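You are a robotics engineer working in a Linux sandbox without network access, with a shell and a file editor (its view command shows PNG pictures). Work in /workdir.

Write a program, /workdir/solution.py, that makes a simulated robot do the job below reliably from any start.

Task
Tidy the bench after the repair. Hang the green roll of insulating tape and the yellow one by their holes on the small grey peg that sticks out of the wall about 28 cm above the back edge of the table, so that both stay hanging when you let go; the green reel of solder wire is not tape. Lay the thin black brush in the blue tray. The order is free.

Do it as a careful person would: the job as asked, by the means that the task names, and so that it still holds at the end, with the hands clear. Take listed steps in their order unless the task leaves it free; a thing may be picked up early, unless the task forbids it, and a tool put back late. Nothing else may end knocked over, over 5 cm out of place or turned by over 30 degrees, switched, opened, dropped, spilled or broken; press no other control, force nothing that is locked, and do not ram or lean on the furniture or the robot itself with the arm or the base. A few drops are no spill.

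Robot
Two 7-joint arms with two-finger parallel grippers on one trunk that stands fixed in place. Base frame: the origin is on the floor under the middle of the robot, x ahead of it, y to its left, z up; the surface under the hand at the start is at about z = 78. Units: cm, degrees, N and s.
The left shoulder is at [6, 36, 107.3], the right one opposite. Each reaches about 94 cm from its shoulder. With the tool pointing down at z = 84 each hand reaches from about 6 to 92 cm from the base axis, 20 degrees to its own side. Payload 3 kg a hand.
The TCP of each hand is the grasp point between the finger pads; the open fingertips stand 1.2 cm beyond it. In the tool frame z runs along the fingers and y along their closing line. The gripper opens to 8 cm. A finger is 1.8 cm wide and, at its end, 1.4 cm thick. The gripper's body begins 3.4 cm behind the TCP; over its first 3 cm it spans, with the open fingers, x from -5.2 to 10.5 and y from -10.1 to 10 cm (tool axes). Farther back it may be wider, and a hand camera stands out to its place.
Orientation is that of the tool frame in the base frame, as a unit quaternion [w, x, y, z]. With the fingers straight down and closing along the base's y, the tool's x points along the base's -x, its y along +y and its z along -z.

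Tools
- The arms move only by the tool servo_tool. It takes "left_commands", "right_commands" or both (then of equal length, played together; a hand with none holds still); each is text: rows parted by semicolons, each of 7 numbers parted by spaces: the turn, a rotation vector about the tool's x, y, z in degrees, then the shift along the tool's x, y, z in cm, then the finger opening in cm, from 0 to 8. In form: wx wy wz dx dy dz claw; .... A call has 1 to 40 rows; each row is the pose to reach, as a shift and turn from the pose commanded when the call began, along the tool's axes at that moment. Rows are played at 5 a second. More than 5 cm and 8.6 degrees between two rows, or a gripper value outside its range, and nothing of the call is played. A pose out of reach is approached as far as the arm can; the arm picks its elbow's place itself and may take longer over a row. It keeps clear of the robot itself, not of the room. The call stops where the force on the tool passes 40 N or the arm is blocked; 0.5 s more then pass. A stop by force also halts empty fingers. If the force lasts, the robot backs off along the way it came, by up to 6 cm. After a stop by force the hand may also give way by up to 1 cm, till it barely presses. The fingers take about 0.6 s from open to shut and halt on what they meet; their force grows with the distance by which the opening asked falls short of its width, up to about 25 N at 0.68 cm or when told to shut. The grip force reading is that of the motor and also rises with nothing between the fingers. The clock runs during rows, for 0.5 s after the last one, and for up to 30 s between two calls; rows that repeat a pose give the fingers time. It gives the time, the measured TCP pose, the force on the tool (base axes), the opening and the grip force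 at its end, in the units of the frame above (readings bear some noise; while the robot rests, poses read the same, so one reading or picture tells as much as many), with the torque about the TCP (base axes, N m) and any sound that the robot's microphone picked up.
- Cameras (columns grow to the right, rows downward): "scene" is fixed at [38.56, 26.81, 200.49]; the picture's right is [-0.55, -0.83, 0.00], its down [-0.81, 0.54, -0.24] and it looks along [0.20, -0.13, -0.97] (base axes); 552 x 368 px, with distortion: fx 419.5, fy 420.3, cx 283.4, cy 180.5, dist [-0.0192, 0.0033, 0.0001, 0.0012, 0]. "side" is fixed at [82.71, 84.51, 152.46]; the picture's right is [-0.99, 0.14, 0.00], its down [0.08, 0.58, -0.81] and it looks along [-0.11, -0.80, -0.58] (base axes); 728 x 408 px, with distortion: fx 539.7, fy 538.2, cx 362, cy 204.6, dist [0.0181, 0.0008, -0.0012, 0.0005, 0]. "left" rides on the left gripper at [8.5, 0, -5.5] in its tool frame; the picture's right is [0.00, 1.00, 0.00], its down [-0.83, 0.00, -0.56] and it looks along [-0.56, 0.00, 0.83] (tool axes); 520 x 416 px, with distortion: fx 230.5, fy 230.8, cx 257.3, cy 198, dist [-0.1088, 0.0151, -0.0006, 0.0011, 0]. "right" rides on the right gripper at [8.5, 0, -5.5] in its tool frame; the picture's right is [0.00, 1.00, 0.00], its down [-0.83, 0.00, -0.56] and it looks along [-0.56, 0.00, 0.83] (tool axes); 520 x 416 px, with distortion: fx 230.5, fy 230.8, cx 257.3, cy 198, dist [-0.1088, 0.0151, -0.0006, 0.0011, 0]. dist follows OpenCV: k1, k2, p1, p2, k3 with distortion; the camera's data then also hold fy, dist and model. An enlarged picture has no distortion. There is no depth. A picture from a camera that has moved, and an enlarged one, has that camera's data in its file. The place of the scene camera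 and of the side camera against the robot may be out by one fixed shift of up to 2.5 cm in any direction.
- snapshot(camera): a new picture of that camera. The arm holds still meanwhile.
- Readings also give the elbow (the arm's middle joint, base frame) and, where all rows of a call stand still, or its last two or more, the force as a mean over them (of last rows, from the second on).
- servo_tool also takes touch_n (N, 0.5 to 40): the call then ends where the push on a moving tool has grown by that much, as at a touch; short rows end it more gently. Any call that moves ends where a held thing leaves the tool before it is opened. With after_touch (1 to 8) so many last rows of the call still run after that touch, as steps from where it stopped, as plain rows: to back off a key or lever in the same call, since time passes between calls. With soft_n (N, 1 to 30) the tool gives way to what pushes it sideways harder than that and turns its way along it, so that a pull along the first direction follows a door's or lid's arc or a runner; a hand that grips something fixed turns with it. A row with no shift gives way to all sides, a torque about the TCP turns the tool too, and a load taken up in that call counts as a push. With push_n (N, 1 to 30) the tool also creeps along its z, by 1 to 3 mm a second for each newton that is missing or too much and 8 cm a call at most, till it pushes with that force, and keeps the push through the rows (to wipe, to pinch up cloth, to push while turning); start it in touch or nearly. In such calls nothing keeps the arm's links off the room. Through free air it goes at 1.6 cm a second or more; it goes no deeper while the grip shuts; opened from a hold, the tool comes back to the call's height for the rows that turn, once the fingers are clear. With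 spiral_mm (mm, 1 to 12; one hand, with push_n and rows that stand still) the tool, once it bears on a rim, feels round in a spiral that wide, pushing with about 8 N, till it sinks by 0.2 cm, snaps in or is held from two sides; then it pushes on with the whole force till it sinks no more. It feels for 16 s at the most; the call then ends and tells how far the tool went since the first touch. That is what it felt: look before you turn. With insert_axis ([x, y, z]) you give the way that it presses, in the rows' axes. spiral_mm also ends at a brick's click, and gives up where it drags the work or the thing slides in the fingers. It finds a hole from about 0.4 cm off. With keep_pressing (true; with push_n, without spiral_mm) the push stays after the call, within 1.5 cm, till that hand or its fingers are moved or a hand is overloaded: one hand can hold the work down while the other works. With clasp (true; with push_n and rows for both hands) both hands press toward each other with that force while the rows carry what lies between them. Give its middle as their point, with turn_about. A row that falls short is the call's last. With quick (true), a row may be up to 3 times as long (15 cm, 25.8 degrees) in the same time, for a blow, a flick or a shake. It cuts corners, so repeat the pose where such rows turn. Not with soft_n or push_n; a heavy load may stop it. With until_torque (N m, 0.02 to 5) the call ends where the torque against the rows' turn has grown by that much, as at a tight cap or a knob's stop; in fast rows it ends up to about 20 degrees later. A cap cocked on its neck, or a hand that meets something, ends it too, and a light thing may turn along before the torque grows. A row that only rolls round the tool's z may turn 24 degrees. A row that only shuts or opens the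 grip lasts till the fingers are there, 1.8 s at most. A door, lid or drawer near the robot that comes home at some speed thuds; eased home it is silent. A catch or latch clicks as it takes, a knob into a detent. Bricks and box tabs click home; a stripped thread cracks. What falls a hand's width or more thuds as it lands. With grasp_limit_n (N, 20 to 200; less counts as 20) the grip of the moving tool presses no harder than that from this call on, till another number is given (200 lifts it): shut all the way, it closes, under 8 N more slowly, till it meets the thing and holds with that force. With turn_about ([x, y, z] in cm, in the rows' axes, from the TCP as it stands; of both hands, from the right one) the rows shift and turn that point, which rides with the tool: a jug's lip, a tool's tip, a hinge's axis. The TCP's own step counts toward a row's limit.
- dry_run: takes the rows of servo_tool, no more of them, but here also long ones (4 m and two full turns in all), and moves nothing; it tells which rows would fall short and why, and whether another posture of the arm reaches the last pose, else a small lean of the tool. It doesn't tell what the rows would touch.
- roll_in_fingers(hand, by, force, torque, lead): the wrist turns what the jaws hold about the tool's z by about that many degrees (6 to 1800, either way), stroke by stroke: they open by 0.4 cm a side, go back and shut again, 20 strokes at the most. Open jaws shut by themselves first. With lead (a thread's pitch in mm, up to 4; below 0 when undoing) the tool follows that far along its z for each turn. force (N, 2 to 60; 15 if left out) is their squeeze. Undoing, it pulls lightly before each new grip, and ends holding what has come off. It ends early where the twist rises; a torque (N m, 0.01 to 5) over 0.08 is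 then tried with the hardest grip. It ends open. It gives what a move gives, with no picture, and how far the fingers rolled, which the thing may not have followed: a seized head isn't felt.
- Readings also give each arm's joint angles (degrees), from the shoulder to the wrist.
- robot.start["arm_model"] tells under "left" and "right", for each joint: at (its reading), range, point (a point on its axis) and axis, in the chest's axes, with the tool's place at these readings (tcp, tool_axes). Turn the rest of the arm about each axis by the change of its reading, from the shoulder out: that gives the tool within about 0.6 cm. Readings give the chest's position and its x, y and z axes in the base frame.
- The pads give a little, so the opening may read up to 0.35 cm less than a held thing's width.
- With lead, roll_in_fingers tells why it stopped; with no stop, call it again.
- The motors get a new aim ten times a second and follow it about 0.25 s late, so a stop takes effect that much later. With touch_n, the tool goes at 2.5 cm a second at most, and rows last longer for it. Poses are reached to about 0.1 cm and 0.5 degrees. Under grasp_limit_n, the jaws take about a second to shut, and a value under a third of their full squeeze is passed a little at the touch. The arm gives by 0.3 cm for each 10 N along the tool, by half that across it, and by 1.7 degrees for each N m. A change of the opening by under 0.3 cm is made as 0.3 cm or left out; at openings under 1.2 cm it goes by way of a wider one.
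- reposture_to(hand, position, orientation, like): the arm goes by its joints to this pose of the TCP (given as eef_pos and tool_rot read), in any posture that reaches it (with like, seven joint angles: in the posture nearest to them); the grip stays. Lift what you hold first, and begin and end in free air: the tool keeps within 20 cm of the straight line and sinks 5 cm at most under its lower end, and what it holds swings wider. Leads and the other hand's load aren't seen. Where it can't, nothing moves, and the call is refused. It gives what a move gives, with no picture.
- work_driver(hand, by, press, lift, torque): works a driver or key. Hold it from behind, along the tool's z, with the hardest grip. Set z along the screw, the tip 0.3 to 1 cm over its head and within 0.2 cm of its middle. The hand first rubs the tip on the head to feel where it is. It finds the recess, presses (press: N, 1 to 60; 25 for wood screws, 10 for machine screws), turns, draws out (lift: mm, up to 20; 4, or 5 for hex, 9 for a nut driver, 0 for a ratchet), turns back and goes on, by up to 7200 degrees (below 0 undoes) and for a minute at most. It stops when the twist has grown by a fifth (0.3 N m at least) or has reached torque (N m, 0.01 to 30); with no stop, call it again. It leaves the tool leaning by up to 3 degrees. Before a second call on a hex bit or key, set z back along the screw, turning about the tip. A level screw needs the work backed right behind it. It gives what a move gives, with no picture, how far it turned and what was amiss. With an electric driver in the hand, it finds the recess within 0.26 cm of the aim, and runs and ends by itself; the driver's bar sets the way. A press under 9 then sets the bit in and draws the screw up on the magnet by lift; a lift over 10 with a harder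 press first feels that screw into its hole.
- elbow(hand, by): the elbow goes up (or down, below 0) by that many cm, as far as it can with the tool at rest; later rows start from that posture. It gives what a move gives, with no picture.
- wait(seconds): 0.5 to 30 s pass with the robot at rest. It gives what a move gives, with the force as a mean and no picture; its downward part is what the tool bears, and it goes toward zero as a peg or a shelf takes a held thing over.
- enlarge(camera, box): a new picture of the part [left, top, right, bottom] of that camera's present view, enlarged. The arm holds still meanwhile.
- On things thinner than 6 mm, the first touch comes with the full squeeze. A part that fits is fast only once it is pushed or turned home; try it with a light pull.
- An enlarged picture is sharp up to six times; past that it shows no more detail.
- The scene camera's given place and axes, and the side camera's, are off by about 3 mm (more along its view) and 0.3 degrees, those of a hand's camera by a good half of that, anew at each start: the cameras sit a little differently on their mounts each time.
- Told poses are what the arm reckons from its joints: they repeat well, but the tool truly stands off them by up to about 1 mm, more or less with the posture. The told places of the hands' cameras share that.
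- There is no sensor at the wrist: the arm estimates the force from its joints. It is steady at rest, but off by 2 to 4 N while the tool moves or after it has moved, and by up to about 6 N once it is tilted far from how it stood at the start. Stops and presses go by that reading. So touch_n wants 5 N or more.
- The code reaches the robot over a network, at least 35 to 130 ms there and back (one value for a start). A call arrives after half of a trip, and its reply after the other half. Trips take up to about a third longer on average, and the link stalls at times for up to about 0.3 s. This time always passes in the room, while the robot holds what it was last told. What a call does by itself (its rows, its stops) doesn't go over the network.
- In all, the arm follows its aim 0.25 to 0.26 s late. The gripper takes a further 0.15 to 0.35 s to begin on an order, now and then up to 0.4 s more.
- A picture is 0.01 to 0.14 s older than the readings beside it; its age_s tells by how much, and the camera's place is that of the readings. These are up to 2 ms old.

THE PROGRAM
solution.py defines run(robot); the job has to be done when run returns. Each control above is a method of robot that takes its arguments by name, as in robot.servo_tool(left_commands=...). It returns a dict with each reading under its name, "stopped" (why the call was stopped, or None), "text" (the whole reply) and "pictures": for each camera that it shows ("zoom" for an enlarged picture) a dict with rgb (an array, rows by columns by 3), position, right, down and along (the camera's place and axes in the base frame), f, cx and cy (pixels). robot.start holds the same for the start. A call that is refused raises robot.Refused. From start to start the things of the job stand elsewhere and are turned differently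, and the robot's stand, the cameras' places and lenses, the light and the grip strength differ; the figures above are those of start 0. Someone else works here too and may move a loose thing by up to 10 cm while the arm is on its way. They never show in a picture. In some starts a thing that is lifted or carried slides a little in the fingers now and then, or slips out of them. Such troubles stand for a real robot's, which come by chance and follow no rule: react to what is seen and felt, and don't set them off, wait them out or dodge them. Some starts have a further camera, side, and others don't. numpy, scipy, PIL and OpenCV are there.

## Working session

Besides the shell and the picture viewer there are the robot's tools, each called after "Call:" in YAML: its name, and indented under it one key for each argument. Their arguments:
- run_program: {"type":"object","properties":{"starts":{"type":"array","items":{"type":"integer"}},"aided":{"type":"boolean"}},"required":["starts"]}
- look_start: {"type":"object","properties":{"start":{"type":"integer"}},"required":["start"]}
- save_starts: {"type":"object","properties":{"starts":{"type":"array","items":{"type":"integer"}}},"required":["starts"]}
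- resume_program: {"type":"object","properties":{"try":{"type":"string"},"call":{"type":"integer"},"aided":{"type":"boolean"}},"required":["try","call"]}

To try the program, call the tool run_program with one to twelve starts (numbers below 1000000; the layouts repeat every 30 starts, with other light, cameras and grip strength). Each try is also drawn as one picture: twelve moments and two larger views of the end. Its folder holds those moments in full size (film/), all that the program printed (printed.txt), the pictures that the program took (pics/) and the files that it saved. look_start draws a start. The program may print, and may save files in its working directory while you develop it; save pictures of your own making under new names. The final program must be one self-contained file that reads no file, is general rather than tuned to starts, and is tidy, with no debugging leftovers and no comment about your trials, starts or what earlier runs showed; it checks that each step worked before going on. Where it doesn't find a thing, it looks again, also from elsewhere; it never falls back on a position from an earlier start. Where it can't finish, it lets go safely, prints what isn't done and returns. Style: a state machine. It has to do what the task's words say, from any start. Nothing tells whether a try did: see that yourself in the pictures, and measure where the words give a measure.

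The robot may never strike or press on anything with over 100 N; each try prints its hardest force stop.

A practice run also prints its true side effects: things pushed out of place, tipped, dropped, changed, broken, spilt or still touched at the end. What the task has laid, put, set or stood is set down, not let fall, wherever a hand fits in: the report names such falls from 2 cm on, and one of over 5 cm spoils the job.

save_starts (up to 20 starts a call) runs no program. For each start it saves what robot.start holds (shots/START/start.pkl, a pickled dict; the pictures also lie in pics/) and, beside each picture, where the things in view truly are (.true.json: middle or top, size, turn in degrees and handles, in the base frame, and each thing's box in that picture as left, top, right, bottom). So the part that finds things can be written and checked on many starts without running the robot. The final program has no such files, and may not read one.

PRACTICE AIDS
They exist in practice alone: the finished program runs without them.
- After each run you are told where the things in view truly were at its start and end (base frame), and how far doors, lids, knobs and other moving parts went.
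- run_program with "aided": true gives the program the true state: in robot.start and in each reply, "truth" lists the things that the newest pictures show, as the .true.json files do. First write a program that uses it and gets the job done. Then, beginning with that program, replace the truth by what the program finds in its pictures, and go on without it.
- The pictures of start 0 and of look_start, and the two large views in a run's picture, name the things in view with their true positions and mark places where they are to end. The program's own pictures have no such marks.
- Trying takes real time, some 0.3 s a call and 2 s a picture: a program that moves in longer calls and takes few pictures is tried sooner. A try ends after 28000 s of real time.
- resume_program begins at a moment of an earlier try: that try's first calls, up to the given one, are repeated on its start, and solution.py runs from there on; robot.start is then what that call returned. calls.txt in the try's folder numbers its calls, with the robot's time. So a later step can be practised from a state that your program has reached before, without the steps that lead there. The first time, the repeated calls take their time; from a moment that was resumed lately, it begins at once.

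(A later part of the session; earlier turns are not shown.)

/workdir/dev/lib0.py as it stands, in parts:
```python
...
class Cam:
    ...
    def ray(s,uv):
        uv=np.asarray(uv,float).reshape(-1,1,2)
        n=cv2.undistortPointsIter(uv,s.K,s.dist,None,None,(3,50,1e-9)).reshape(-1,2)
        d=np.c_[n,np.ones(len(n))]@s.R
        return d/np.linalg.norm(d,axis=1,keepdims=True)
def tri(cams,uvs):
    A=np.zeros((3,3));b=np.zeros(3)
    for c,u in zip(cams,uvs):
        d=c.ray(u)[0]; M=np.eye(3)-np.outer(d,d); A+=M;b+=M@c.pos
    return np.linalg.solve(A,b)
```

Call:
run_program:
  starts: [0]
  aided: true

```text
start 0: the program ran to its end; ended at 14 s after 46 calls; force stops 0; side effects: none; picture: runs/002_start0/film.png
truly, at the start (base frame, cm): insulating tape middle [74.5, 26.5, 78.9], turned -90.0 degrees; tape peg top [101.0, 35.0, 106.5], turned -90.0 degrees; insulating tape middle [66.5, 26.0, 78.9], turned -90.0 degrees; anti-static brush middle [36.5, 3.8, 78.7], turned -157.0 degrees; parts tray top [32.0, -27.0, 78.3], turned 0.0 degrees; yellow and red screwdriver middle [58.8, 0.7, 80.8], turned -75.0 degrees; remote exit key middle [61.5, -2.2, 79.7], slid to -0.0 (shut 0.0, open 0.1); remote channel down key middle [58.5, -2.3, 79.7], slid to -0.0 (shut 0.0, open 0.1); remote text key middle [57.3, -2.4, 79.7], slid to -0.0 (shut 0.0, open 0.1); remote number three key middle [56.0, -2.6, 79.7], slid to -0.0 (shut 0.0, open 0.1); remote right arrow key middle [62.8, -1.4, 79.7], slid to -0.0 (shut 0.0, open 0.1); remote play key middle [64.2, -1.9, 79.7], slid to -0.0 (shut 0.0, open 0.1); remote number six key middle [54.9, -2.7, 79.7], slid to -0.0 (shut 0.0, open 0.1); remote down arrow key middle [61.6, -0.5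, 79.7], slid to -0.0 (shut 0.0, open 0.1); remote mute key middle [57.1, -0.9, 79.7], slid to -0.0 (shut 0.0, open 0.1); remote number nine key middle [53.8, -2.8, 79.7], slid to -0.0 (shut 0.0, open 0.1)
truly, at the end (base frame, cm): insulating tape middle [74.5, 26.5, 78.9], turned -90.0 degrees; tape peg top [101.0, 35.0, 106.5], turned -90.0 degrees; insulating tape middle [66.5, 26.0, 78.9], turned -90.0 degrees; anti-static brush middle [36.5, 3.8, 78.7], turned -157.0 degrees; parts tray top [32.0, -27.0, 78.3], turned 0.0 degrees; label printer plug middle [98.6, 21.0, 86.5], turned -90.0 degrees; label printer middle [87.2, 25.0, 81.1], turned -90.0 degrees; label printer key middle [84.3, 22.8, 80.2], slid to -0.0 (shut 0.0, open 0.2); heating plate plug middle [98.6, 34.0, 86.5], turned -90.0 degrees; label printer cord middle [96.5, 21.8, 80.0]; microfibre cloth middle [92.0, 8.9, 78.1], its own corners [[85.4, 17.1, 78.7], [84.4, 2.7, 78.1], [97.8, 1.2, 78.5], [98.7, 15.6, 78.1]], 100% lying open; tablet middle [75.1, 9.3, 78.6], turned -73.0 degrees; spray bottle trigger middle [92.5, 50.6, 100.5], turned to -0.0 degrees (shut 0.0, open 20.0); heating plate cord middle [82.0, 37.1, 78.8]; spray bottle middle [92.5, 47.0, 91.5], turned -90.0 degrees; old phone screen middle [66.4, 9.4, 78.2], turned -158.0 degrees
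truly, parts that move: remote exit key slides from 0 (shut) to 1 (open) mm: -0 at the start, -0 to -0 on the way, -0 at the end; remote channel down key slides from 0 (shut) to 1 (open) mm: -0 at the start, -0 to -0 on the way, -0 at the end; remote text key slides from 0 (shut) to 1 (open) mm: -0 at the start, -0 to -0 on the way, -0 at the end; remote number three key slides from 0 (shut) to 1 (open) mm: -0 at the start, -0 to -0 on the way, -0 at the end; remote right arrow key slides from 0 (shut) to 1 (open) mm: -0 at the start, -0 to -0 on the way, -0 at the end; remote play key slides from 0 (shut) to 1 (open) mm: -0 at the start, -0 to -0 on the way, -0 at the end; remote number six key slides from 0 (shut) to 1 (open) mm: -0 at the start, -0 to -0 on the way, -0 at the end; remote down arrow key slides from 0 (shut) to 1 (open) mm: -0 at the start, -0 to -0 on the way, -0 at the end
1: joint 5 at its end (1 is at the shoulder); short by 1.0 cm and 2.0 degrees; no clear posture reaches the last pose from here)
110 96 left hand would fall short: row 1, 2, 3, 4, 5 (row 1: joint 5 at its end (1 is at the shoulder); short by 1.7 cm and 5.0 degrees; another posture of the arm reaches the last pose)
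110 97 left hand would fall short: row 1, 2, 3, 4, 5 (row 1: joint 5 at its end (1 is at the shoulder); short by 1.8 cm and 5.0 degrees; another posture of the arm reaches the last pose)
110 98 left hand would fall short: row 1, 2, 3, 4, 5 (row 1: joint 5 at its end (1 is at the shoulder); short by 1.8 cm and 4.0 degrees; another posture of the arm reaches the last pose)
110 99 left hand would fall short: row 1, 2, 3, 4, 5 (row 1: joint 5 at its end (1 is at the shoulder); short by 2.0 cm and 4.0 degrees; another posture of the arm reaches the last pose)
110 100 left hand would fall short: row 1, 2, 3, 4, 5, 6 (row 1: joint 5 at its end (1 is at the shoulder); short by 1.6 cm and 3.0 degrees; another posture of the arm reaches the last pose)
t: 14.1
left_eef_pos: [85.01, 20.13, 106.99]
left_tool_rot: [0.546, -0.246, 0.782, 0.175]
left_force: [-1.3, -0.3, 0.8]
left_moment: [-0.16, -0.3, -0.03]
left_width: 8.0
left_grip_force: 0.0
left_joint angles: [-27.7, 63.6, 75.4, 86.9, -132.8, 84.3, 100.0]
left_elbow: [35.58, 42.5, 119.5]
right_eef_pos: [60.3, -9.59, 117.4]
right_tool_rot: [0.0, 0.0, 1.0, 0.0]
right_force: [-0.6, -1.0, 0.2]
right_moment: [0.19, -0.07, 0.17]
right_width: 8.0
right_grip_force: 0.1
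right_joint angles: [21.5, 7.5, 4.8, 93.8, -0.6, 78.7, 26.4]
right_elbow: [17.19, -30.93, 137.5]
left joints allow a turn about the tool's z of: [310.0, -30.0]
chest position: [0.01, 0.04, 107.28]
chest axes: [[1.0, 0.0, 0.0], [0.0, 1.0, -0.0003], [0.0, 0.0003, 1.0]] [] ['stopped', 'text', 't', 'left_eef_pos', 'left_tool_rot', 'left_force', 'left_moment', 'left_width', 'left_grip_force', 'left_joint angles', 'left_elbow', 'right_eef_pos', 'right_tool_rot', 'right_force', 'right_moment', 'right_width', 'right_grip_force', 'right_joint angles', 'right_elbow', "left joints allow a turn about the tool's z of", 'chest position', 'chest axes', 'truth', 'pictures']
4.11 times; it has an f, cx and cy of its own {'position': array([ 78.27,  15.29, 100.92]), 'right': array([-0.5717,  0.8204,  0.0049]), 'down': array([-0.1988, -0.1444,  0.9693]), 'along': array([0.796 , 0.5532, 0.2456]), 'f': 947.1, 'cx': 164.6, 'cy': 271.6, 'age_s': 0.03, 'rgb': (417, 520, 3)}
```

```bash
cd /workdir; ls -R runs/002_start0; cat runs/002_start0/printed.txt | grep -v "^right_\|^chest\|moment\|grip_force" | cut -c1-330
```

```text
runs/002_start0:
calls.txt
film
film.png
pics
printed.txt
solution.py

runs/002_start0/film:
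00_0s.png
01_0s.png
02_0s.png
03_0s.png
04_0s.png
05_6s.png
06_6s.png
07_11s.png
08_11s.png
09_11s.png
10_14s.png
11_14s.png

runs/002_start0/pics:
000_left.json
000_left.png
000_right.json
000_right.png
000_scene.json
000_scene.png
000_side.json
000_side.png
001_side.json
001_side.png
002_zoom.json
002_zoom.png
003_scene.json
003_scene.png
004_zoom.json
004_zoom.png
006_left.json
006_left.png
007_zoom.json
007_zoom.png
010_left.json
010_left.png
011_zoom.json
011_zoom.png
013_left.json
013_left.png
014_zoom.json
014_zoom.png
047_left.json
047_left.png
048_zoom.json
048_zoom.png
3.40 times; it has an f, cx and cy of its own {'position': array([ 82.71,  84.51, 152.46]), 'right': array([-0.9901,  0.1407,  0.    ]), 'down': array([ 0.082 ,  0.5772, -0.8125]), 'along': array([-0.1143, -0.8044, -0.583 ]), 'f': 1835.8, 'cx': 1076.1, 'cy': -86.9, 'age_s': 0.085, 'rgb': (409, 728, 3)}
5.26 times; it has an f, cx and cy of its own {'position': array([ 38.56,  26.81, 200.49]), 'right': array([-0.5518, -0.834 ,  0.    ]), 'down': array([-0.8095,  0.5356, -0.2406]), 'along': array([ 0.2007, -0.1328, -0.9706]), 'f': 2207.7, 'cx': 1173.1, 'cy': 696.1, 'age_s': 0.121, 'rgb': (372, 552, 3)}
t: 3.5
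left_eef_pos: [70.04, 25.99, 95.11]
left_tool_rot: [0.0, 0.001, 1.0, 0.0]
left_force: [1.0, 0.8, 0.7]
left_width: 8.0
left_joint angles: [3.5, 24.5, 6.0, 103.1, -3.1, 52.6, 10.8]
left_elbow: [26.5, 33.9, 132.61]
left joints allow a turn about the tool's z of: [250.0, -120.0]
3.37 times; it has an f, cx and cy of its own {'position': array([ 61.54,  25.95, 100.6 ]), 'right': array([0.0013, 1.    , 0.0011]), 'down': array([ 0.8273, -0.0017,  0.5617]), 'along': array([ 5.617e-01,  3.000e-04, -8.273e-01]), 'f': 776.6, 'cx': 261.5, 'cy': 393.4, 'age_s': 0.028, 'rgb': (417, 520, 3)}
t: 5.6
left_eef_pos: [70.0, 29.95, 111.98]
left_tool_rot: [0.383, 0.0, 0.924, 0.001]
left_force: [0.0, 0.9, 0.3]
left_width: 8.0
left_joint angles: [2.9, 0.9, 0.4, 128.2, -21.7, 6.4, 23.9]
left_elbow: [14.71, 35.53, 138.79]
left joints allow a turn about the tool's z of: [230.0, -90.0]
4.09 times; it has an f, cx and cy of its own {'position': array([ 60.1 ,  29.97, 109.94]), 'right': array([-0.001,  1.   ,  0.002]), 'down': array([ 0.1868, -0.0019,  0.9824]), 'along': array([ 0.9824,  0.0013, -0.1868]), 'f': 943.1, 'cx': 143.5, 'cy': 107.4, 'age_s': 0.039, 'rgb': (417, 520, 3)}
t: 10.2
left_eef_pos: [84.99, 35.05, 106.92]
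left_tool_rot: [0.642, 0.001, 0.767, -0.002]
left_force: [-1.2, 0.8, 1.4]
left_width: 8.0
left_joint angles: [-58.3, 66.5, 77.1, 95.2, -160.6, 30.8, 100.3]
left_elbow: [28.4, 57.11, 118.19]
left joints allow a turn about the tool's z of: [330.0, -50.0]
4.11 times; it has an f, cx and cy of its own {'position': array([78.05, 34.99, 99.6 ]), 'right': array([ 2.5e-03,  1.0e+00, -6.0e-04]), 'down': array([-0.4092,  0.0016,  0.9124]), 'along': array([ 0.9124, -0.002 ,  0.4092]), 'f': 948.0, 'cx': 261.4, 'cy': 334.6, 'age_s': 0.04, 'rgb': (417, 520, 3)}
60 96 every row is in reach
60 97 every row is in reach
60 98 every row is in reach
60 99 every row is in reach
60 100 every row is in reach
70 96 every row is in reach
70 97 every row is in reach
70 98 every row is in reach
70 99 every row is in reach
70 100 every row is in reach
80 96 every row is in reach
80 97 every row is in reach
80 98 every row is in reach
80 99 every row is in reach
80 100 left hand would fall short: row 6 (row 6: joint 2 at its end (1 is at the shoulder); short by 0.7 cm and 0.0 degrees; no clear posture reaches the last pose from here)
90 96 left hand would fall short: row 1, 2, 3, 4 (row 1: joint 5 at its end (1 is at the shoulder); short by 0.6 cm and 1.0 degrees; another posture of the arm reaches the last pose)
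90 97 left hand would fall short: row 2, 3, 4, 5 (row 2: joint 5 at its end (1 is at the shoulder); short by 2.4 cm and 2.0 degrees; another posture of the arm reaches the last pose)
90 98 left hand would fall short: row 2, 3, 4, 5 (row 2: joint 5 at its end (1 is at the shoulder); short by 2.5 cm and 2.0 degrees; another posture of the arm reaches the last pose)
90 99 left hand would fall short: row 2, 3, 4, 5 (row 2: joint 5 at its end (1 is at the shoulder); short by 2.6 cm and 2.0 degrees; no clear posture reaches the last pose from here)
90 100 left hand would fall short: row 2, 3, 4, 5, 6 (row 2: joint 5 at its end (1 is at the shoulder); short by 1.7 cm and 1.0 degrees; no clear posture reaches the last pose from here)
100 96 left hand would fall short: row 1, 2, 3, 4 (row 1: joint 5 at its end (1 is at the shoulder); short by 1.7 cm and 3.0 degrees; another posture of the arm reaches the last pose)
100 97 left hand would fall short: row 1, 2, 3, 4, 5 (row 1: joint 5 at its end (1 is at the shoulder); short by 1.4 cm and 2.0 degrees; another posture of the arm reaches the last pose)
100 98 left hand would fall short: row 1, 2, 3, 4, 5 (row 1: joint 5 at its end (1 is at the shoulder); short by 1.4 cm and 2.0 degrees; another posture of the arm reaches the last pose)
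100 99 left hand would fall short: row 1, 2, 3, 4, 5 (row 1: joint 5 at its end (1 is at the shoulder); short by 0.9 cm and 2.0 degrees; another posture of the arm reaches the last pose)
100 100 left hand would fall short: row 1, 2, 3, 4, 5, 6 (row 1: joint 5 at its end (1 is at the shoulder); short by 1.0 cm and 2.0 degrees; no clear posture reaches the last pose from here)
110 96 left hand would fall short: row 1, 2, 3, 4, 5 (row 1: joint 5 at its end (1 is at the shoulder); short by 1.7 cm and 5.0 degrees; another posture of the arm reaches the last pose)
110 97 left hand would fall short: row 1, 2, 3, 4, 5 (row 1: joint 5 at its end (1 is at the shoulder); short by 1.8 cm and 5.0 degrees; another posture of the arm reaches the last pose)
110 98 left hand would fall short: row 1, 2, 3, 4, 5 (row 1: joint 5 at its end (1 is at the shoulder); short by 1.8 cm and 4.0 degrees; another posture of the arm reaches the last pose)
110 99 left hand would fall short: row 1, 2, 3, 4, 5 (row 1: joint 5 at its end (1 is at the shoulder); short by 2.0 cm and 4.0 degrees; another posture of the arm reaches the last pose)
110 100 left hand would fall short: row 1, 2, 3, 4, 5, 6 (row 1: joint 5 at its end (1 is at the shoulder); short by 1.6 cm and 3.0 degrees; another posture of the arm reaches the last pose)
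t: 14.1
left_eef_pos: [85.01, 20.13, 106.99]
left_tool_rot: [0.546, -0.246, 0.782, 0.175]
left_force: [-1.3, -0.3, 0.8]
left_width: 8.0
left_joint angles: [-27.7, 63.6, 75.4, 86.9, -132.8, 84.3, 100.0]
left_elbow: [35.58, 42.5, 119.5]
left joints allow a turn about the tool's z of: [310.0, -30.0]
4.11 times; it has an f, cx and cy of its own {'position': array([ 78.27,  15.29, 100.92]), 'right': array([-0.5717,  0.8204,  0.0049]), 'down': array([-0.1988, -0.1444,  0.9693]), 'along': array([0.796 , 0.5532, 0.2456]), 'f': 947.1, 'cx': 164.6, 'cy': 271.6, 'age_s': 0.03, 'rgb': (417, 520, 3)}
```

```bash
cd /workdir; cat > dev/mont.py <<'E'
import sys,cv2,numpy as np,os
def mont(files,out,cols=3,w=520,h=417):
    ims=[]
    for f in files:
        im=cv2.imread(f) if isinstance(f,str) else f
        k=min(w/im.shape[1],h/im.shape[0]); im=cv2.resize(im,None,fx=k,fy=k,interpolation=cv2.INTER_AREA if k<1 else cv2.INTER_CUBIC) if abs(k-1)>0.01 else im
        c=np.zeros((h,w,3),np.uint8); im=im[:h,:w]; c[:im.shape[0],:im.shape[1]]=im
        if isinstance(f,str):
            p=f.split('/'); cv2.putText(c,(p[1] if len(p)>2 else '')+' '+p[-1][:-4],(3,14),0,.45,(255,0,255),1)
        ims.append(c)
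    while len(ims)%cols: ims.append(ims[0]*0)
    cv2.imwrite(out,np.vstack([np.hstack(ims[i:i+cols]) for i in range(0,len(ims),cols)]))
if __name__=='__main__':
    cols=int(sys.argv[1]); w=int(sys.argv[2]); mont(sys.argv[3:],'/workdir/view/m.png',cols,w,int(w*.802))
E
P=runs/002_start0/pics; python3 dev/mont.py 3 520 $P/002_zoom.png $P/004_zoom.png $P/006_left.png $P/007_zoom.png $P/010_left.png $P/011_zoom.png $P/014_zoom.png $P/047_left.png $P/048_zoom.png
```

```text
(no output)
```

View /workdir/view/m.png

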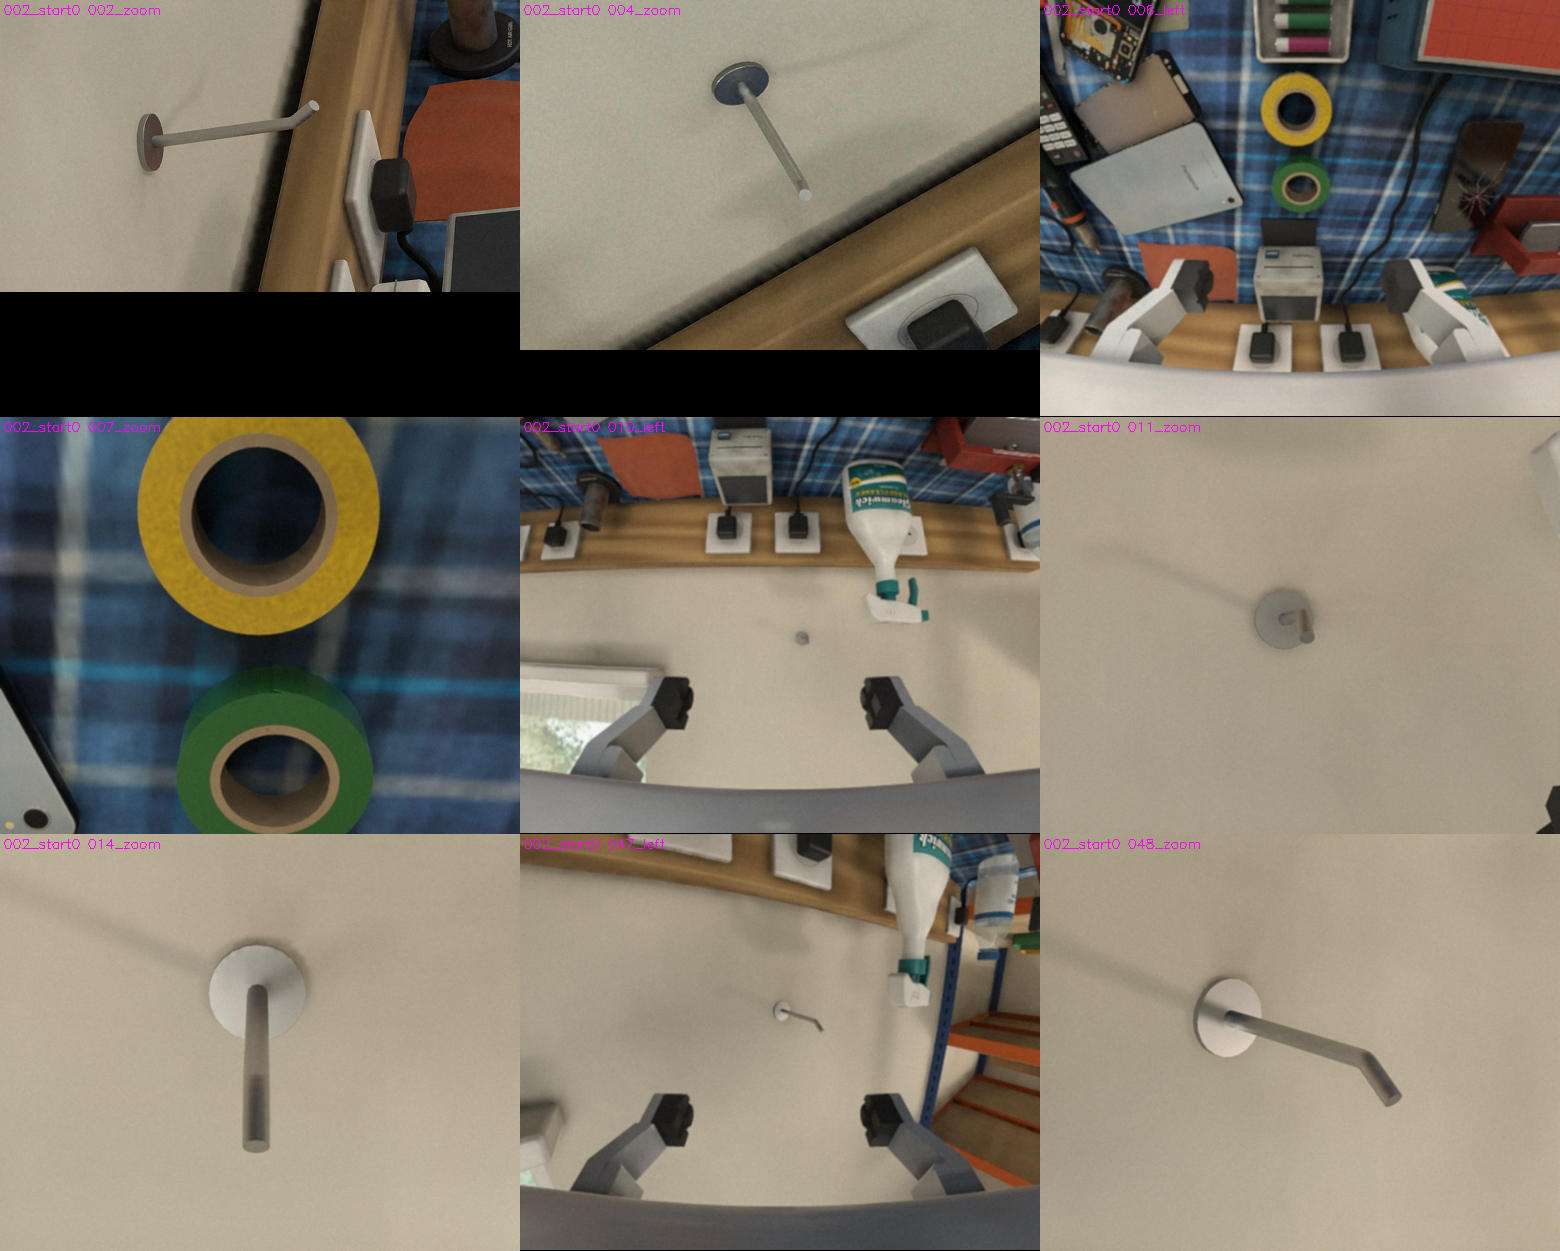

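```bash
cd /workdir; cat > dev/t1.py <<'E'
import sys; sys.path.insert(0,'dev')
from lib0 import *
import json
P='runs/002_start0/pics/'
C=lambda n: Cam(json.load(open(P+n+'.json')))
a,b,c=C('011_zoom'),C('014_zoom'),C('048_zoom')
print('base',tri([a,b,c],[(1286-1040,619-417),(257,994-834),(1232-1040,1018-834)]))
print('bend',tri([a,b,c],[(1303-1040,614-417),(257,1080-834),(1365-1040,1060-834)]))
print('tip',tri([a,b,c],[(1307-1040,637-417),(256,1146-834),(1393-1040,1100-834)]))
print('flange d', 96/948*np.linalg.norm(b.pos-[104.5,35,106]), 'rod',27/948*np.linalg.norm(b.pos-[97,35,107]))
z=C('007_zoom')
def onz(c,uv,h):
    d=c.ray(uv)[0]; return c.pos+d*(h-c.pos[2])/d[2]
for u in (138,180,192,325,338,380): print(onz(z,(u,512-417),79.9))
for u in (177,210,220,329,339,373): print(onz(z,(u,780-417),79.9))
E
python3 dev/t1.py; cat runs/002_start0/calls.txt | cut -c1-200 | head -20
```

```text
base [104.62147771  34.81720062 106.06294151]
bend [ 98.0678588   34.82829323 106.4412147 ]
tip [ 96.8320932   34.80534189 107.45357817]
flange d 2.755775174321815 rod 0.5794067064414391
[66.37347656 22.81369066 79.9       ]
[66.37514721 23.88660389 79.9       ]
[66.37562457 24.193173   79.9       ]
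[66.38091637 27.59164971 79.9       ]
[66.38143372 27.9238975  79.9       ]
[66.38310527 28.99739364 79.9       ]
[74.43593112 23.30729851 79.9       ]
[74.4379871  24.34275951 79.9       ]
[74.43861017 24.65655808 79.9       ]
[74.44540297 28.07764134 79.9       ]
[74.44602629 28.39156449 79.9       ]
[74.44814572 29.45898153 79.9       ]
1 0.1 s snapshot
2 0.2 s enlarge
3 0.2 s snapshot
4 0.3 s enlarge
5 3.5 s servo_tool
6 3.6 s snapshot
7 3.6 s enlarge
8 5.6 s servo_tool
9 5.7 s snapshot
10 5.8 s enlarge
11 10.2 s servo_tool
12 10.3 s snapshot
13 10.4 s enlarge
14 10.5 s dry_run
15 10.5 s dry_run
16 10.6 s dry_run
17 10.7 s dry_run
18 10.7 s dry_run
19 10.8 s dry_run
20 10.8 s dry_run
```

View /workdir/runs/002_start0/film.png

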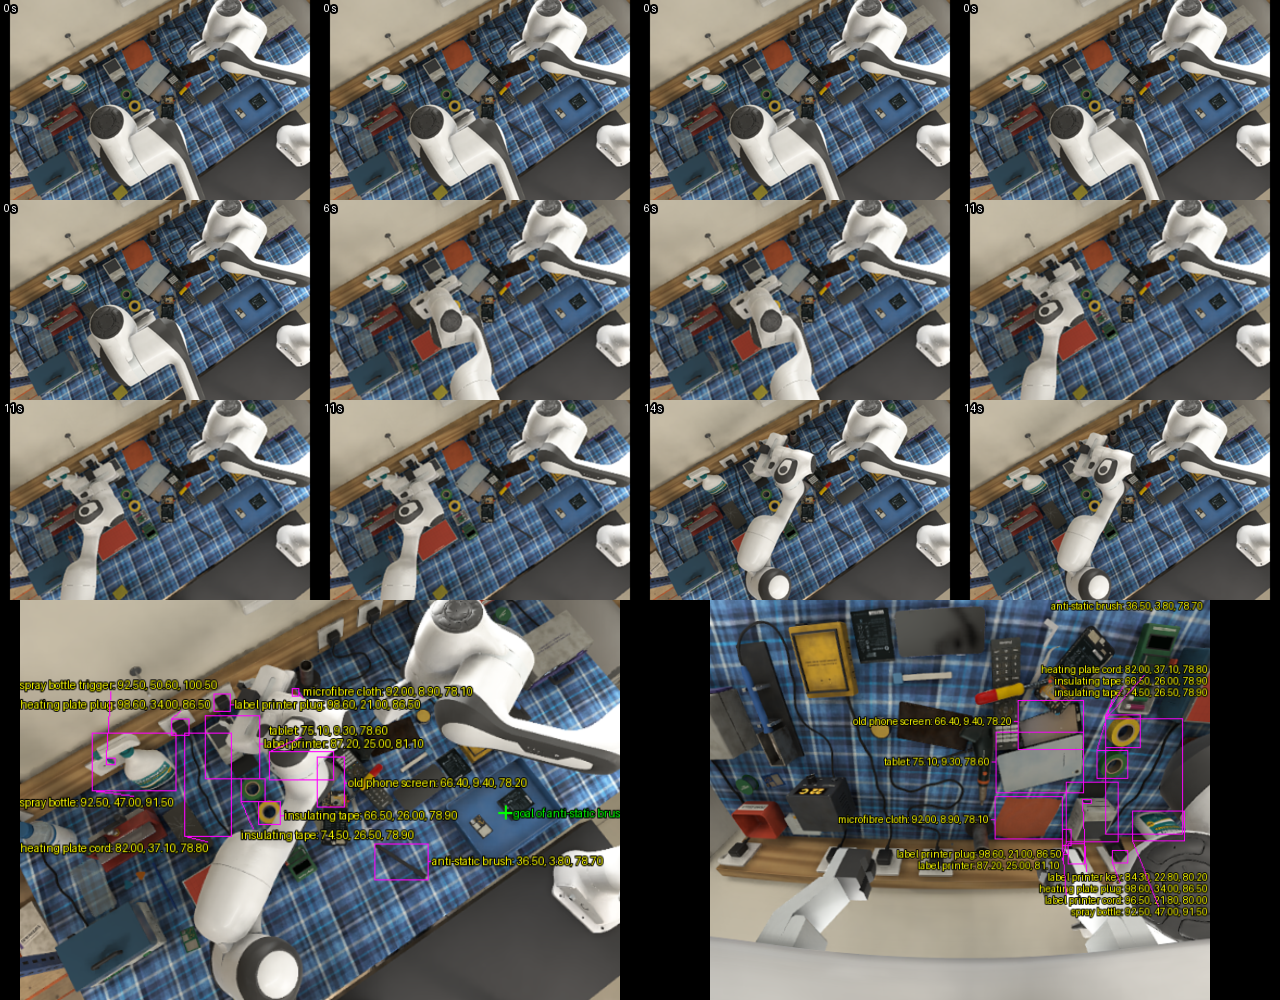

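```bash
cd /workdir; cat > solution.py <<'E'
import numpy as np, pickle, cv2
from scipy.spatial.transform import Rotation as Rot
def quat2R(q): return Rot.from_quat([q[1],q[2],q[3],q[0]]).as_matrix()
def R2quat(R):
    x,y,z,w=Rot.from_matrix(R).as_quat(); return [float(w),float(x),float(y),float(z)]
DOWN=np.diag([-1.,1,-1])
def rows(p0,R0,p1,R1,w,step=3):
    rv=Rot.from_matrix(R0.T@R1).as_rotvec(degrees=True); d=R0.T@(np.array(p1)-p0)
    n=int(max(1,np.ceil(np.linalg.norm(rv)/7),np.ceil(np.linalg.norm(d)/step)))
    return ';'.join(' '.join(f'{v:.3f}' for v in [*(rv*k/n),*(d*k/n),w]) for k in range(1,n+1))
E3=lambda a,v: Rot.from_euler(a,v,degrees=True).as_matrix()
ori=lambda yaw,pitch,roll: E3('z',yaw)@E3('y',-pitch)@DOWN@E3('z',roll)
def run(robot):
    s=robot.start
    st={h:{'p':np.array(s[h+'_eef_pos']),'R':quat2R(s[h+'_tool_rot'])} for h in ('left','right')}
    def go(h,p,R,step=3):
        r=robot.servo_tool(**{h+'_commands':rows(st[h]['p'],st[h]['R'],p,R,8,step)})
        print(h,r['t'],p,r[h+'_eef_pos'],round(Rot.from_matrix(R.T@quat2R(r[h+'_tool_rot'])).magnitude()*57.3,1),r[h+'_joint angles'],r[h+'_elbow'],r[h+'_force'],r['stopped'],[l for l in r['text'].split('\n') if not l.startswith(('left','right','chest','t:'))]); st[h]['p']=np.array(p,float); st[h]['R']=R
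    def zoom(cam,P,half):
        pic=robot.snapshot(camera=cam)['pictures'][cam]
        c=np.array([pic['right'],pic['down'],pic['along']])@(np.array(P)-pic['position'])
        u=pic['f']*c[0]/c[2]+pic['cx']; v=pic['f']*c[1]/c[2]+pic['cy']
        r=robot.enlarge(camera=cam,box=[int(u-half),int(v-half*.8),int(u+half),int(v+half*.8)])
    T={t['name']:t for t in s['truth']}
    b=np.array(T['anti-static brush']['centre']); tr=np.array(T['parts tray']['top']); pg=np.array(T['tape peg']['top'])
    go('right',b+[-5,0,24],ori(0,-10,0)); zoom('right',b,75)
    go('right',b+[0,0,10],ori(0,0,0)); zoom('right',b,130)
    go('right',tr+[0,0,26],ori(0,-15,0)); zoom('right',tr,130)
    go('right',tr+[0,0,12],ori(0,0,0)); robot.snapshot(camera='right')
    go('right',tr+[0,0,30],ori(0,0,0))
    y=pg[1]
    go('left',[70,y-9,92],DOWN)
    go('left',[78,y-6,104],ori(0,25,-45))
    go('left',[86,y-3,110],ori(0,50,-90)); robot.snapshot(camera='left')
    go('left',[92,y,109],ori(0,62,-90)); zoom('left',pg,80)
    go('left',[95,y,108],ori(0,68,-90),1)
    go('left',[97,y,107],ori(0,70,-90),1)
    go('left',[98,y,106.3],ori(0,70,-90),1)
    go('left',[99,y,106],ori(0,70,-90),.5); robot.snapshot(camera='left');robot.snapshot(camera='side');zoom('side',pg,100)
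    go('left',[99.3,y,105.5],ori(0,70,-90),.5)
    go('left',[92,y,108.5],ori(0,70,-90),1)
    go('left',[86,y-3,110],ori(0,50,-90))
    go('left',[78,y-6,104],ori(0,25,-45))
    go('left',[70,y-9,92],DOWN)
E
```

```text
(no output)
```

Call:
run_program:
  starts: [0,10]
  aided: true

```text
start 0: the program ran to its end; ended at 36 s after 32 calls; force stops 0; side effects: none; picture: runs/003_start0/film.png
truly, at the start (base frame, cm): insulating tape middle [74.5, 26.5, 78.9], turned -90.0 degrees; tape peg top [101.0, 35.0, 106.5], turned -90.0 degrees; insulating tape middle [66.5, 26.0, 78.9], turned -90.0 degrees; anti-static brush middle [36.5, 3.8, 78.7], turned -157.0 degrees; parts tray top [32.0, -27.0, 78.3], turned 0.0 degrees; yellow and red screwdriver middle [58.8, 0.7, 80.8], turned -75.0 degrees; remote exit key middle [61.5, -2.2, 79.7], slid to -0.0 (shut 0.0, open 0.1); remote channel down key middle [58.5, -2.3, 79.7], slid to -0.0 (shut 0.0, open 0.1); remote text key middle [57.3, -2.4, 79.7], slid to -0.0 (shut 0.0, open 0.1); remote number three key middle [56.0, -2.6, 79.7], slid to -0.0 (shut 0.0, open 0.1); remote right arrow key middle [62.8, -1.4, 79.7], slid to -0.0 (shut 0.0, open 0.1); remote play key middle [64.2, -1.9, 79.7], slid to -0.0 (shut 0.0, open 0.1); remote number six key middle [54.9, -2.7, 79.7], slid to -0.0 (shut 0.0, open 0.1); remote down arrow key middle [61.6, -0.5, 79.7], slid to -0.0 (shut 0.0, open 0.1); remote mute key middle [57.1, -0.9, 79.7], slid to -0.0 (shut 0.0, open 0.1); remote number nine key middle [53.8, -2.8, 79.7], slid to -0.0 (shut 0.0, open 0.1)
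truly, at the end (base frame, cm): insulating tape middle [74.5, 26.5, 78.9], turned -90.0 degrees; tape peg top [101.0, 35.0, 106.5], turned -90.0 degrees; insulating tape middle [66.5, 26.0, 78.9], turned -90.0 degrees; anti-static brush middle [36.5, 3.8, 78.7], turned -157.0 degrees; parts tray top [32.0, -27.0, 78.3], turned 0.0 degrees; triple-a cell middle [61.2, 26.5, 78.9], turned -90.0 degrees; triple-a cell middle [59.5, 26.5, 78.9], turned -90.0 degrees; cell dish middle [59.5, 26.5, 78.7], turned -90.0 degrees; triple-a cell middle [57.8, 26.5, 78.9], turned -90.0 degrees; label printer key middle [84.3, 22.8, 80.2], slid to -0.0 (shut 0.0, open 0.2); heating plate cord middle [82.0, 37.1, 78.8]; cell tester slider middle [52.3, 29.3, 80.7], slid to -0.0 (shut 0.0, open 0.4); steel shield plate middle [56.7, 15.6, 78.0], turned -90.0 degrees; old phone screen middle [66.4, 9.4, 78.2], turned -158.0 degrees; tablet middle [75.1, 9.3, 78.6], turned -73.0 degrees; label printer middle [87.2, 25.0, 81.1], turned -90.0 degrees
truly, parts that move: remote exit key slides from 0 (shut) to 1 (open) mm: -0 at the start, -0 to -0 on the way, -0 at the end; remote channel down key slides from 0 (shut) to 1 (open) mm: -0 at the start, -0 to -0 on the way, -0 at the end; remote text key slides from 0 (shut) to 1 (open) mm: -0 at the start, -0 to -0 on the way, -0 at the end; remote number three key slides from 0 (shut) to 1 (open) mm: -0 at the start, -0 to -0 on the way, -0 at the end; remote right arrow key slides from 0 (shut) to 1 (open) mm: -0 at the start, -0 to -0 on the way, -0 at the end; remote play key slides from 0 (shut) to 1 (open) mm: -0 at the start, -0 to -0 on the way, -0 at the end; remote number six key slides from 0 (shut) to 1 (open) mm: -0 at the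 start, -0 to -0 on the way, -0 at the end; remote down arrow key slides from 0 (shut) to 1 (open) mm: -0 at the start, -0 to -0 on the way, -0 at the end
137.0] [-1.0, 1.0, 2.1] None []
right 8.1 [ 32.  -27.  104.3] [31.99, -26.98, 104.33] 0.3 [19.5, -39.6, -3.1, 157.0, 2.8, 77.0, 16.3] [-6.81, -40.99, 136.89] [-0.9, -0.2, 0.1] None []
right 10.8 [ 32.  -27.   90.3] [31.97, -26.97, 90.29] 0.2 [-24.3, -46.9, 59.8, 173.8, 55.4, 50.3, -17.5] [-9.51, -21.23, 131.9] [-0.3, 0.0, -1.1] None []
right 12.6 [ 32.  -27.  108.3] [31.98, -26.97, 108.32] 0.3 [-25.6, -66.1, 35.6, 158.8, 32.7, 83.7, -13.4] [-15.51, -20.41, 126.2] [-0.9, 2.2, 0.7] None []
left 16.2 [70, np.float64(26.0), 92] [69.96, 26.03, 92.0] 0.2 [3.7, 26.9, 5.7, 104.4, -3.4, 48.9, 11.0] [27.5, 33.8, 131.8] [1.2, 0.3, 0.9] None []
left 18.5 [78, np.float64(29.0), 104] [78.01, 29.04, 104.02] 0.2 [9.7, 21.5, -4.3, 102.6, -2.1, 31.2, 52.6] [24.99, 33.39, 133.71] [-0.4, 0.6, 0.2] None []
left 20.6 [86, np.float64(32.0), 110] [85.99, 32.04, 109.99] 0.3 [14.4, 28.8, -12.3, 95.7, 11.3, 6.5, 85.7] [28.0, 32.19, 131.08] [-0.3, 0.4, 0.7] None []
left 22.1 [92, np.float64(35.0), 109] [92.02, 34.99, 108.98] 0.2 [4.1, 41.7, -2.4, 81.8, 13.1, -5.5, 79.3] [33.11, 34.4, 125.39] [-0.4, 0.2, -0.3] None []
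left 23.6 [95, np.float64(35.0), 108] [94.94, 34.97, 108.03] 0.1 [2.4, 50.5, -0.1, 71.4, 12.5, -10.2, 78.6] [35.59, 34.8, 121.0] [-0.5, 0.2, 1.9] None []
left 24.9 [97, np.float64(35.0), 107] [96.97, 35.0, 106.99] 0.2 [2.7, 57.1, -0.8, 62.0, 12.4, -9.1, 79.1] [37.0, 34.7, 117.48] [0.0, 0.0, 1.0] None []
left 25.9 [98, np.float64(35.0), 106.3] [97.95, 34.94, 106.26] 0.3 [3.2, 61.0, -2.1, 56.1, 12.7, -6.9, 79.8] [37.6, 34.5, 115.39] [-0.5, 0.0, 2.0] None []
left 27.0 [99, np.float64(35.0), 106] [98.94, 34.91, 105.96] 0.2 [3.7, 65.2, -3.7, 49.0, 12.9, -3.9, 81.0] [38.11, 34.51, 113.11] [-0.5, 0.0, 1.1] None []
left 28.3 [99.3, np.float64(35.0), 105.5] [99.29, 35.05, 105.49] 0.2 [3.6, 67.3, -4.2, 45.8, 12.8, -2.8, 81.4] [38.29, 34.59, 111.89] [-0.3, 0.1, 1.0] None []
left 30.5 [92, np.float64(35.0), 108.5] [91.94, 35.04, 108.5] 0.2 [-0.1, 44.5, 4.0, 82.6, 12.4, -17.3, 76.4] [34.01, 35.51, 124.1] [-0.1, 0.4, 2.3] None []
left 31.8 [86, np.float64(32.0), 110] [85.93, 31.91, 109.99] 0.3 [18.0, 29.2, -16.0, 95.6, 16.7, 6.7, 81.6] [27.9, 31.29, 131.01] [-1.0, -0.3, 1.0] None []
left 34.1 [78, np.float64(29.0), 104] [77.91, 28.98, 103.98] 0.2 [12.4, 21.4, -7.2, 103.0, 0.2, 30.8, 51.0] [24.89, 32.89, 133.7] [0.5, 0.5, -0.1] None []
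left 36.3 [70, np.float64(26.0), 92] [69.94, 26.07, 91.97] 0.3 [6.4, 26.9, 2.6, 104.3, -1.5, 49.0, 9.7] [27.47, 33.19, 131.81] [-0.5, 0.6, 0.5] None []

start 10: the program ran to its end; ended at 37 s after 32 calls; force stops 0; side effects: none; picture: runs/003_start10/film.png
truly, at the start (base frame, cm): insulating tape middle [74.2, 19.7, 78.9], turned 89.0 degrees; tape peg top [101.0, 25.0, 106.5], turned -90.0 degrees; insulating tape middle [66.5, 16.0, 78.9], turned -90.0 degrees; anti-static brush middle [30.3, -2.9, 78.7], turned -41.0 degrees; parts tray top [32.0, -37.0, 78.3], turned 0.0 degrees; yellow and red screwdriver middle [58.8, -9.3, 80.8], turned -75.0 degrees; remote number zero key middle [52.5, -11.4, 79.7], slid to -0.0 (shut 0.0, open 0.1); remote number eight key middle [53.6, -11.2, 79.7], slid to -0.0 (shut 0.0, open 0.1); remote list key middle [52.3, -9.8, 79.7], slid to -0.0 (shut 0.0, open 0.1); remote last key middle [52.7, -13.0, 79.7], slid to -0.0 (shut 0.0, open 0.1); remote number seven key middle [53.4, -9.7, 79.7], slid to -0.0 (shut 0.0, open 0.1); remote number nine key middle [53.8, -12.8, 79.7], slid to -0.0 (shut 0.0, open 0.1); remote number five key middle [54.7, -11.1, 79.7], slid to -0.0 (shut 0.0, open 0.1); remote number four key middle [54.6, -9.5, 79.7], slid to -0.0 (shut 0.0, open 0.1); remote number six key middle [54.9, -12.7, 79.7], slid to -0.0 (shut 0.0, open 0.1); remote number two key middle [55.9, -11.0, 79.7], slid to -0.0 (shut 0.0, open 0.1)
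truly, at the end (base frame, cm): insulating tape middle [74.2, 19.7, 78.9], turned 89.0 degrees; tape peg top [101.0, 25.0, 106.5], turned -90.0 degrees; insulating tape middle [66.5, 16.0, 78.9], turned -90.0 degrees; anti-static brush middle [30.3, -2.9, 78.7], turned -41.0 degrees; parts tray top [32.0, -37.0, 78.3], turned 0.0 degrees; triple-a cell middle [61.2, 16.5, 78.9], turned -90.0 degrees; triple-a cell middle [59.5, 16.5, 78.9], turned -90.0 degrees; cell dish middle [59.5, 16.5, 78.7], turned -90.0 degrees; triple-a cell middle [57.8, 16.5, 78.9], turned -90.0 degrees; label printer key middle [84.3, 12.8, 80.2], slid to -0.0 (shut 0.0, open 0.2); heating plate cord middle [82.0, 27.1, 78.8]; cell tester slider middle [52.3, 19.3, 80.7], slid to -0.0 (shut 0.0, open 0.4); steel shield plate middle [56.7, 5.6, 78.0], turned -90.0 degrees; old phone screen middle [66.4, -0.6, 78.2], turned -158.0 degrees; tablet middle [75.1, -0.7, 78.6], turned -73.0 degrees; label printer middle [87.2, 15.0, 81.1], turned -90.0 degrees
truly, parts that move: remote number zero key slides from 0 (shut) to 1 (open) mm: -0 at the start, -0 to -0 on the way, -0 at the end; remote number eight key slides from 0 (shut) to 1 (open) mm: -0 at the start, -0 to -0 on the way, -0 at the end; remote list key slides from 0 (shut) to 1 (open) mm: -0 at the start, -0 to -0 on the way, -0 at the end; remote last key slides from 0 (shut) to 1 (open) mm: -0 at the start, -0 to -0 on the way, -0 at the end; remote number seven key slides from 0 (shut) to 1 (open) mm: -0 at the start, -0 to -0 on the way, -0 at the end; remote number nine key slides from 0 (shut) to 1 (open) mm: -0 at the start, -0 to -0 on the way, -0 at the end; remote number five key slides from 0 (shut) to 1 (open) mm: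 -0 at the start, -0 to -0 on the way, -0 at the end; remote number four key slides from 0 (shut) to 1 (open) mm: -0 at the start, -0 to -0 on the way, -0 at the end
 8.0 [ 32.  -37.  104.3] [31.97, -37.01, 104.28] 0.3 [8.6, -42.9, -9.9, 158.6, -6.0, 79.1, 4.0] [-9.19, -39.68, 135.99] [-0.9, -1.3, 0.8] None []
right 11.7 [ 32.  -37.   90.3] [31.94, -36.98, 90.31] 0.2 [-55.8, -76.9, 75.6, 173.7, 74.2, 78.7, -49.7] [-4.4, -6.39, 116.49] [-1.2, -1.3, 1.3] None []
right 13.6 [ 32.  -37.  108.3] [31.91, -37.04, 108.34] 0.2 [-63.1, -81.9, 42.7, 158.4, 42.7, 97.9, -48.6] [-2.79, -6.29, 117.78] [-1.5, -1.0, -0.4] None []
left 16.7 [70, np.float64(16.0), 92] [69.96, 16.0, 91.99] 0.2 [12.1, 30.7, 6.0, 98.2, -4.0, 51.4, 19.8] [28.49, 30.29, 130.31] [-1.2, -0.7, 1.5] None []
left 19.1 [78, np.float64(19.0), 104] [77.99, 19.03, 104.05] 0.1 [19.5, 24.5, -6.3, 97.6, -6.1, 34.0, 63.6] [25.7, 29.98, 132.71] [-2.7, -1.2, -1.4] None []
left 21.3 [86, np.float64(22.0), 110] [85.99, 22.03, 110.0] 0.2 [28.3, 31.9, -21.8, 92.4, 0.2, 8.5, 104.6] [27.89, 27.69, 130.1] [-1.5, -1.6, -1.3] None []
left 22.7 [92, np.float64(25.0), 109] [92.02, 25.01, 108.97] 0.2 [22.2, 44.7, -19.6, 79.5, 8.5, -3.5, 97.2] [32.68, 28.11, 124.32] [-2.4, -2.6, -2.0] None []
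left 24.4 [95, np.float64(25.0), 108] [95.02, 25.0, 108.05] 0.0 [20.5, 53.9, -20.3, 68.5, 9.7, -7.3, 98.4] [35.2, 28.2, 119.71] [-3.3, -1.4, -2.4] None []
left 25.6 [97, np.float64(25.0), 107] [96.92, 25.02, 106.94] 0.1 [19.1, 60.9, -21.5, 58.7, 10.6, -6.2, 99.8] [36.62, 28.59, 116.01] [-2.1, -2.3, 0.1] None []
left 26.6 [98, np.float64(25.0), 106.3] [97.96, 24.95, 106.23] 0.1 [18.1, 65.0, -22.1, 52.1, 10.9, -3.7, 100.6] [37.32, 29.09, 113.7] [-2.6, -3.4, -0.7] None []
left 27.8 [99, np.float64(25.0), 106] [98.93, 25.02, 105.92] 0.1 [16.5, 69.8, -22.9, 43.6, 11.0, -0.1, 101.9] [37.89, 29.88, 111.1] [-2.3, -2.6, -0.8] None []
left 29.3 [99.3, np.float64(25.0), 105.5] [99.21, 25.04, 105.47] 0.1 [15.8, 72.0, -23.4, 40.0, 10.9, 1.2, 102.6] [38.1, 30.3, 109.79] [-1.1, -2.5, -1.0] None []
left 31.5 [92, np.float64(25.0), 108.5] [91.98, 25.02, 108.41] 0.1 [23.4, 47.9, -21.0, 80.3, 11.7, -14.8, 96.3] [33.4, 27.4, 122.79] [-1.9, -1.8, -1.4] None []
left 32.8 [86, np.float64(22.0), 110] [85.92, 21.97, 109.97] 0.3 [33.3, 33.1, -26.8, 92.3, 11.6, 8.7, 96.0] [27.59, 26.29, 129.81] [-1.8, -3.2, -1.3] None []
left 35.0 [78, np.float64(19.0), 104] [77.93, 19.03, 104.03] 0.2 [27.7, 25.0, -15.5, 97.9, 0.4, 33.7, 59.4] [25.19, 28.4, 132.61] [-0.6, -1.1, -1.5] None []
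left 37.2 [70, np.float64(16.0), 92] [69.95, 16.03, 92.0] 0.3 [19.6, 30.3, -2.6, 98.7, 1.6, 50.7, 16.3] [27.91, 28.6, 130.39] [-0.4, -0.5, 1.3] None []
```

```bash
cd /workdir; head -3 runs/003_start0/printed.txt; head -3 runs/003_start10/printed.txt; python3 dev/mont.py 4 420 $(ls runs/003_start0/pics/*.png | grep -v /000_)
```

```text
right 3.0 [ 31.5   3.8 102.7] [31.51, 3.83, 102.72] 0.3 [34.6, -7.0, 19.7, 131.9, 11.7, 61.3, 48.0] [7.61, -31.5, 139.61] [-0.7, 0.0, 0.4] None []
right 4.9 [36.5  3.8 88.7] [36.48, 3.83, 88.72] 0.2 [34.0, 10.2, 18.1, 137.1, -5.7, 33.3, 56.4] [15.61, -26.39, 137.0] [-1.0, 1.0, 2.1] None []
right 8.1 [ 32.  -27.  104.3] [31.99, -26.98, 104.33] 0.3 [19.5, -39.6, -3.1, 157.0, 2.8, 77.0, 16.3] [-6.81, -40.99, 136.89] [-0.9, -0.2, 0.1] None []
right 2.8 [ 25.3  -2.9 102.7] [25.23, -2.91, 102.72] 0.3 [35.4, -24.3, 20.2, 147.9, 18.4, 62.1, 44.0] [-0.49, -37.09, 139.31] [0.4, 0.1, 1.6] None []
right 4.6 [30.3 -2.9 88.7] [30.17, -2.89, 88.81] 0.4 [28.8, -3.2, 25.5, 154.3, 3.6, 28.7, 51.0] [9.19, -30.21, 139.28] [-1.6, -0.9, 2.7] None []
right 8.0 [ 32.  -37.  104.3] [31.97, -37.01, 104.28] 0.3 [8.6, -42.9, -9.9, 158.6, -6.0, 79.1, 4.0] [-9.19, -39.68, 135.99] [-0.9, -1.3, 0.8] None []
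```

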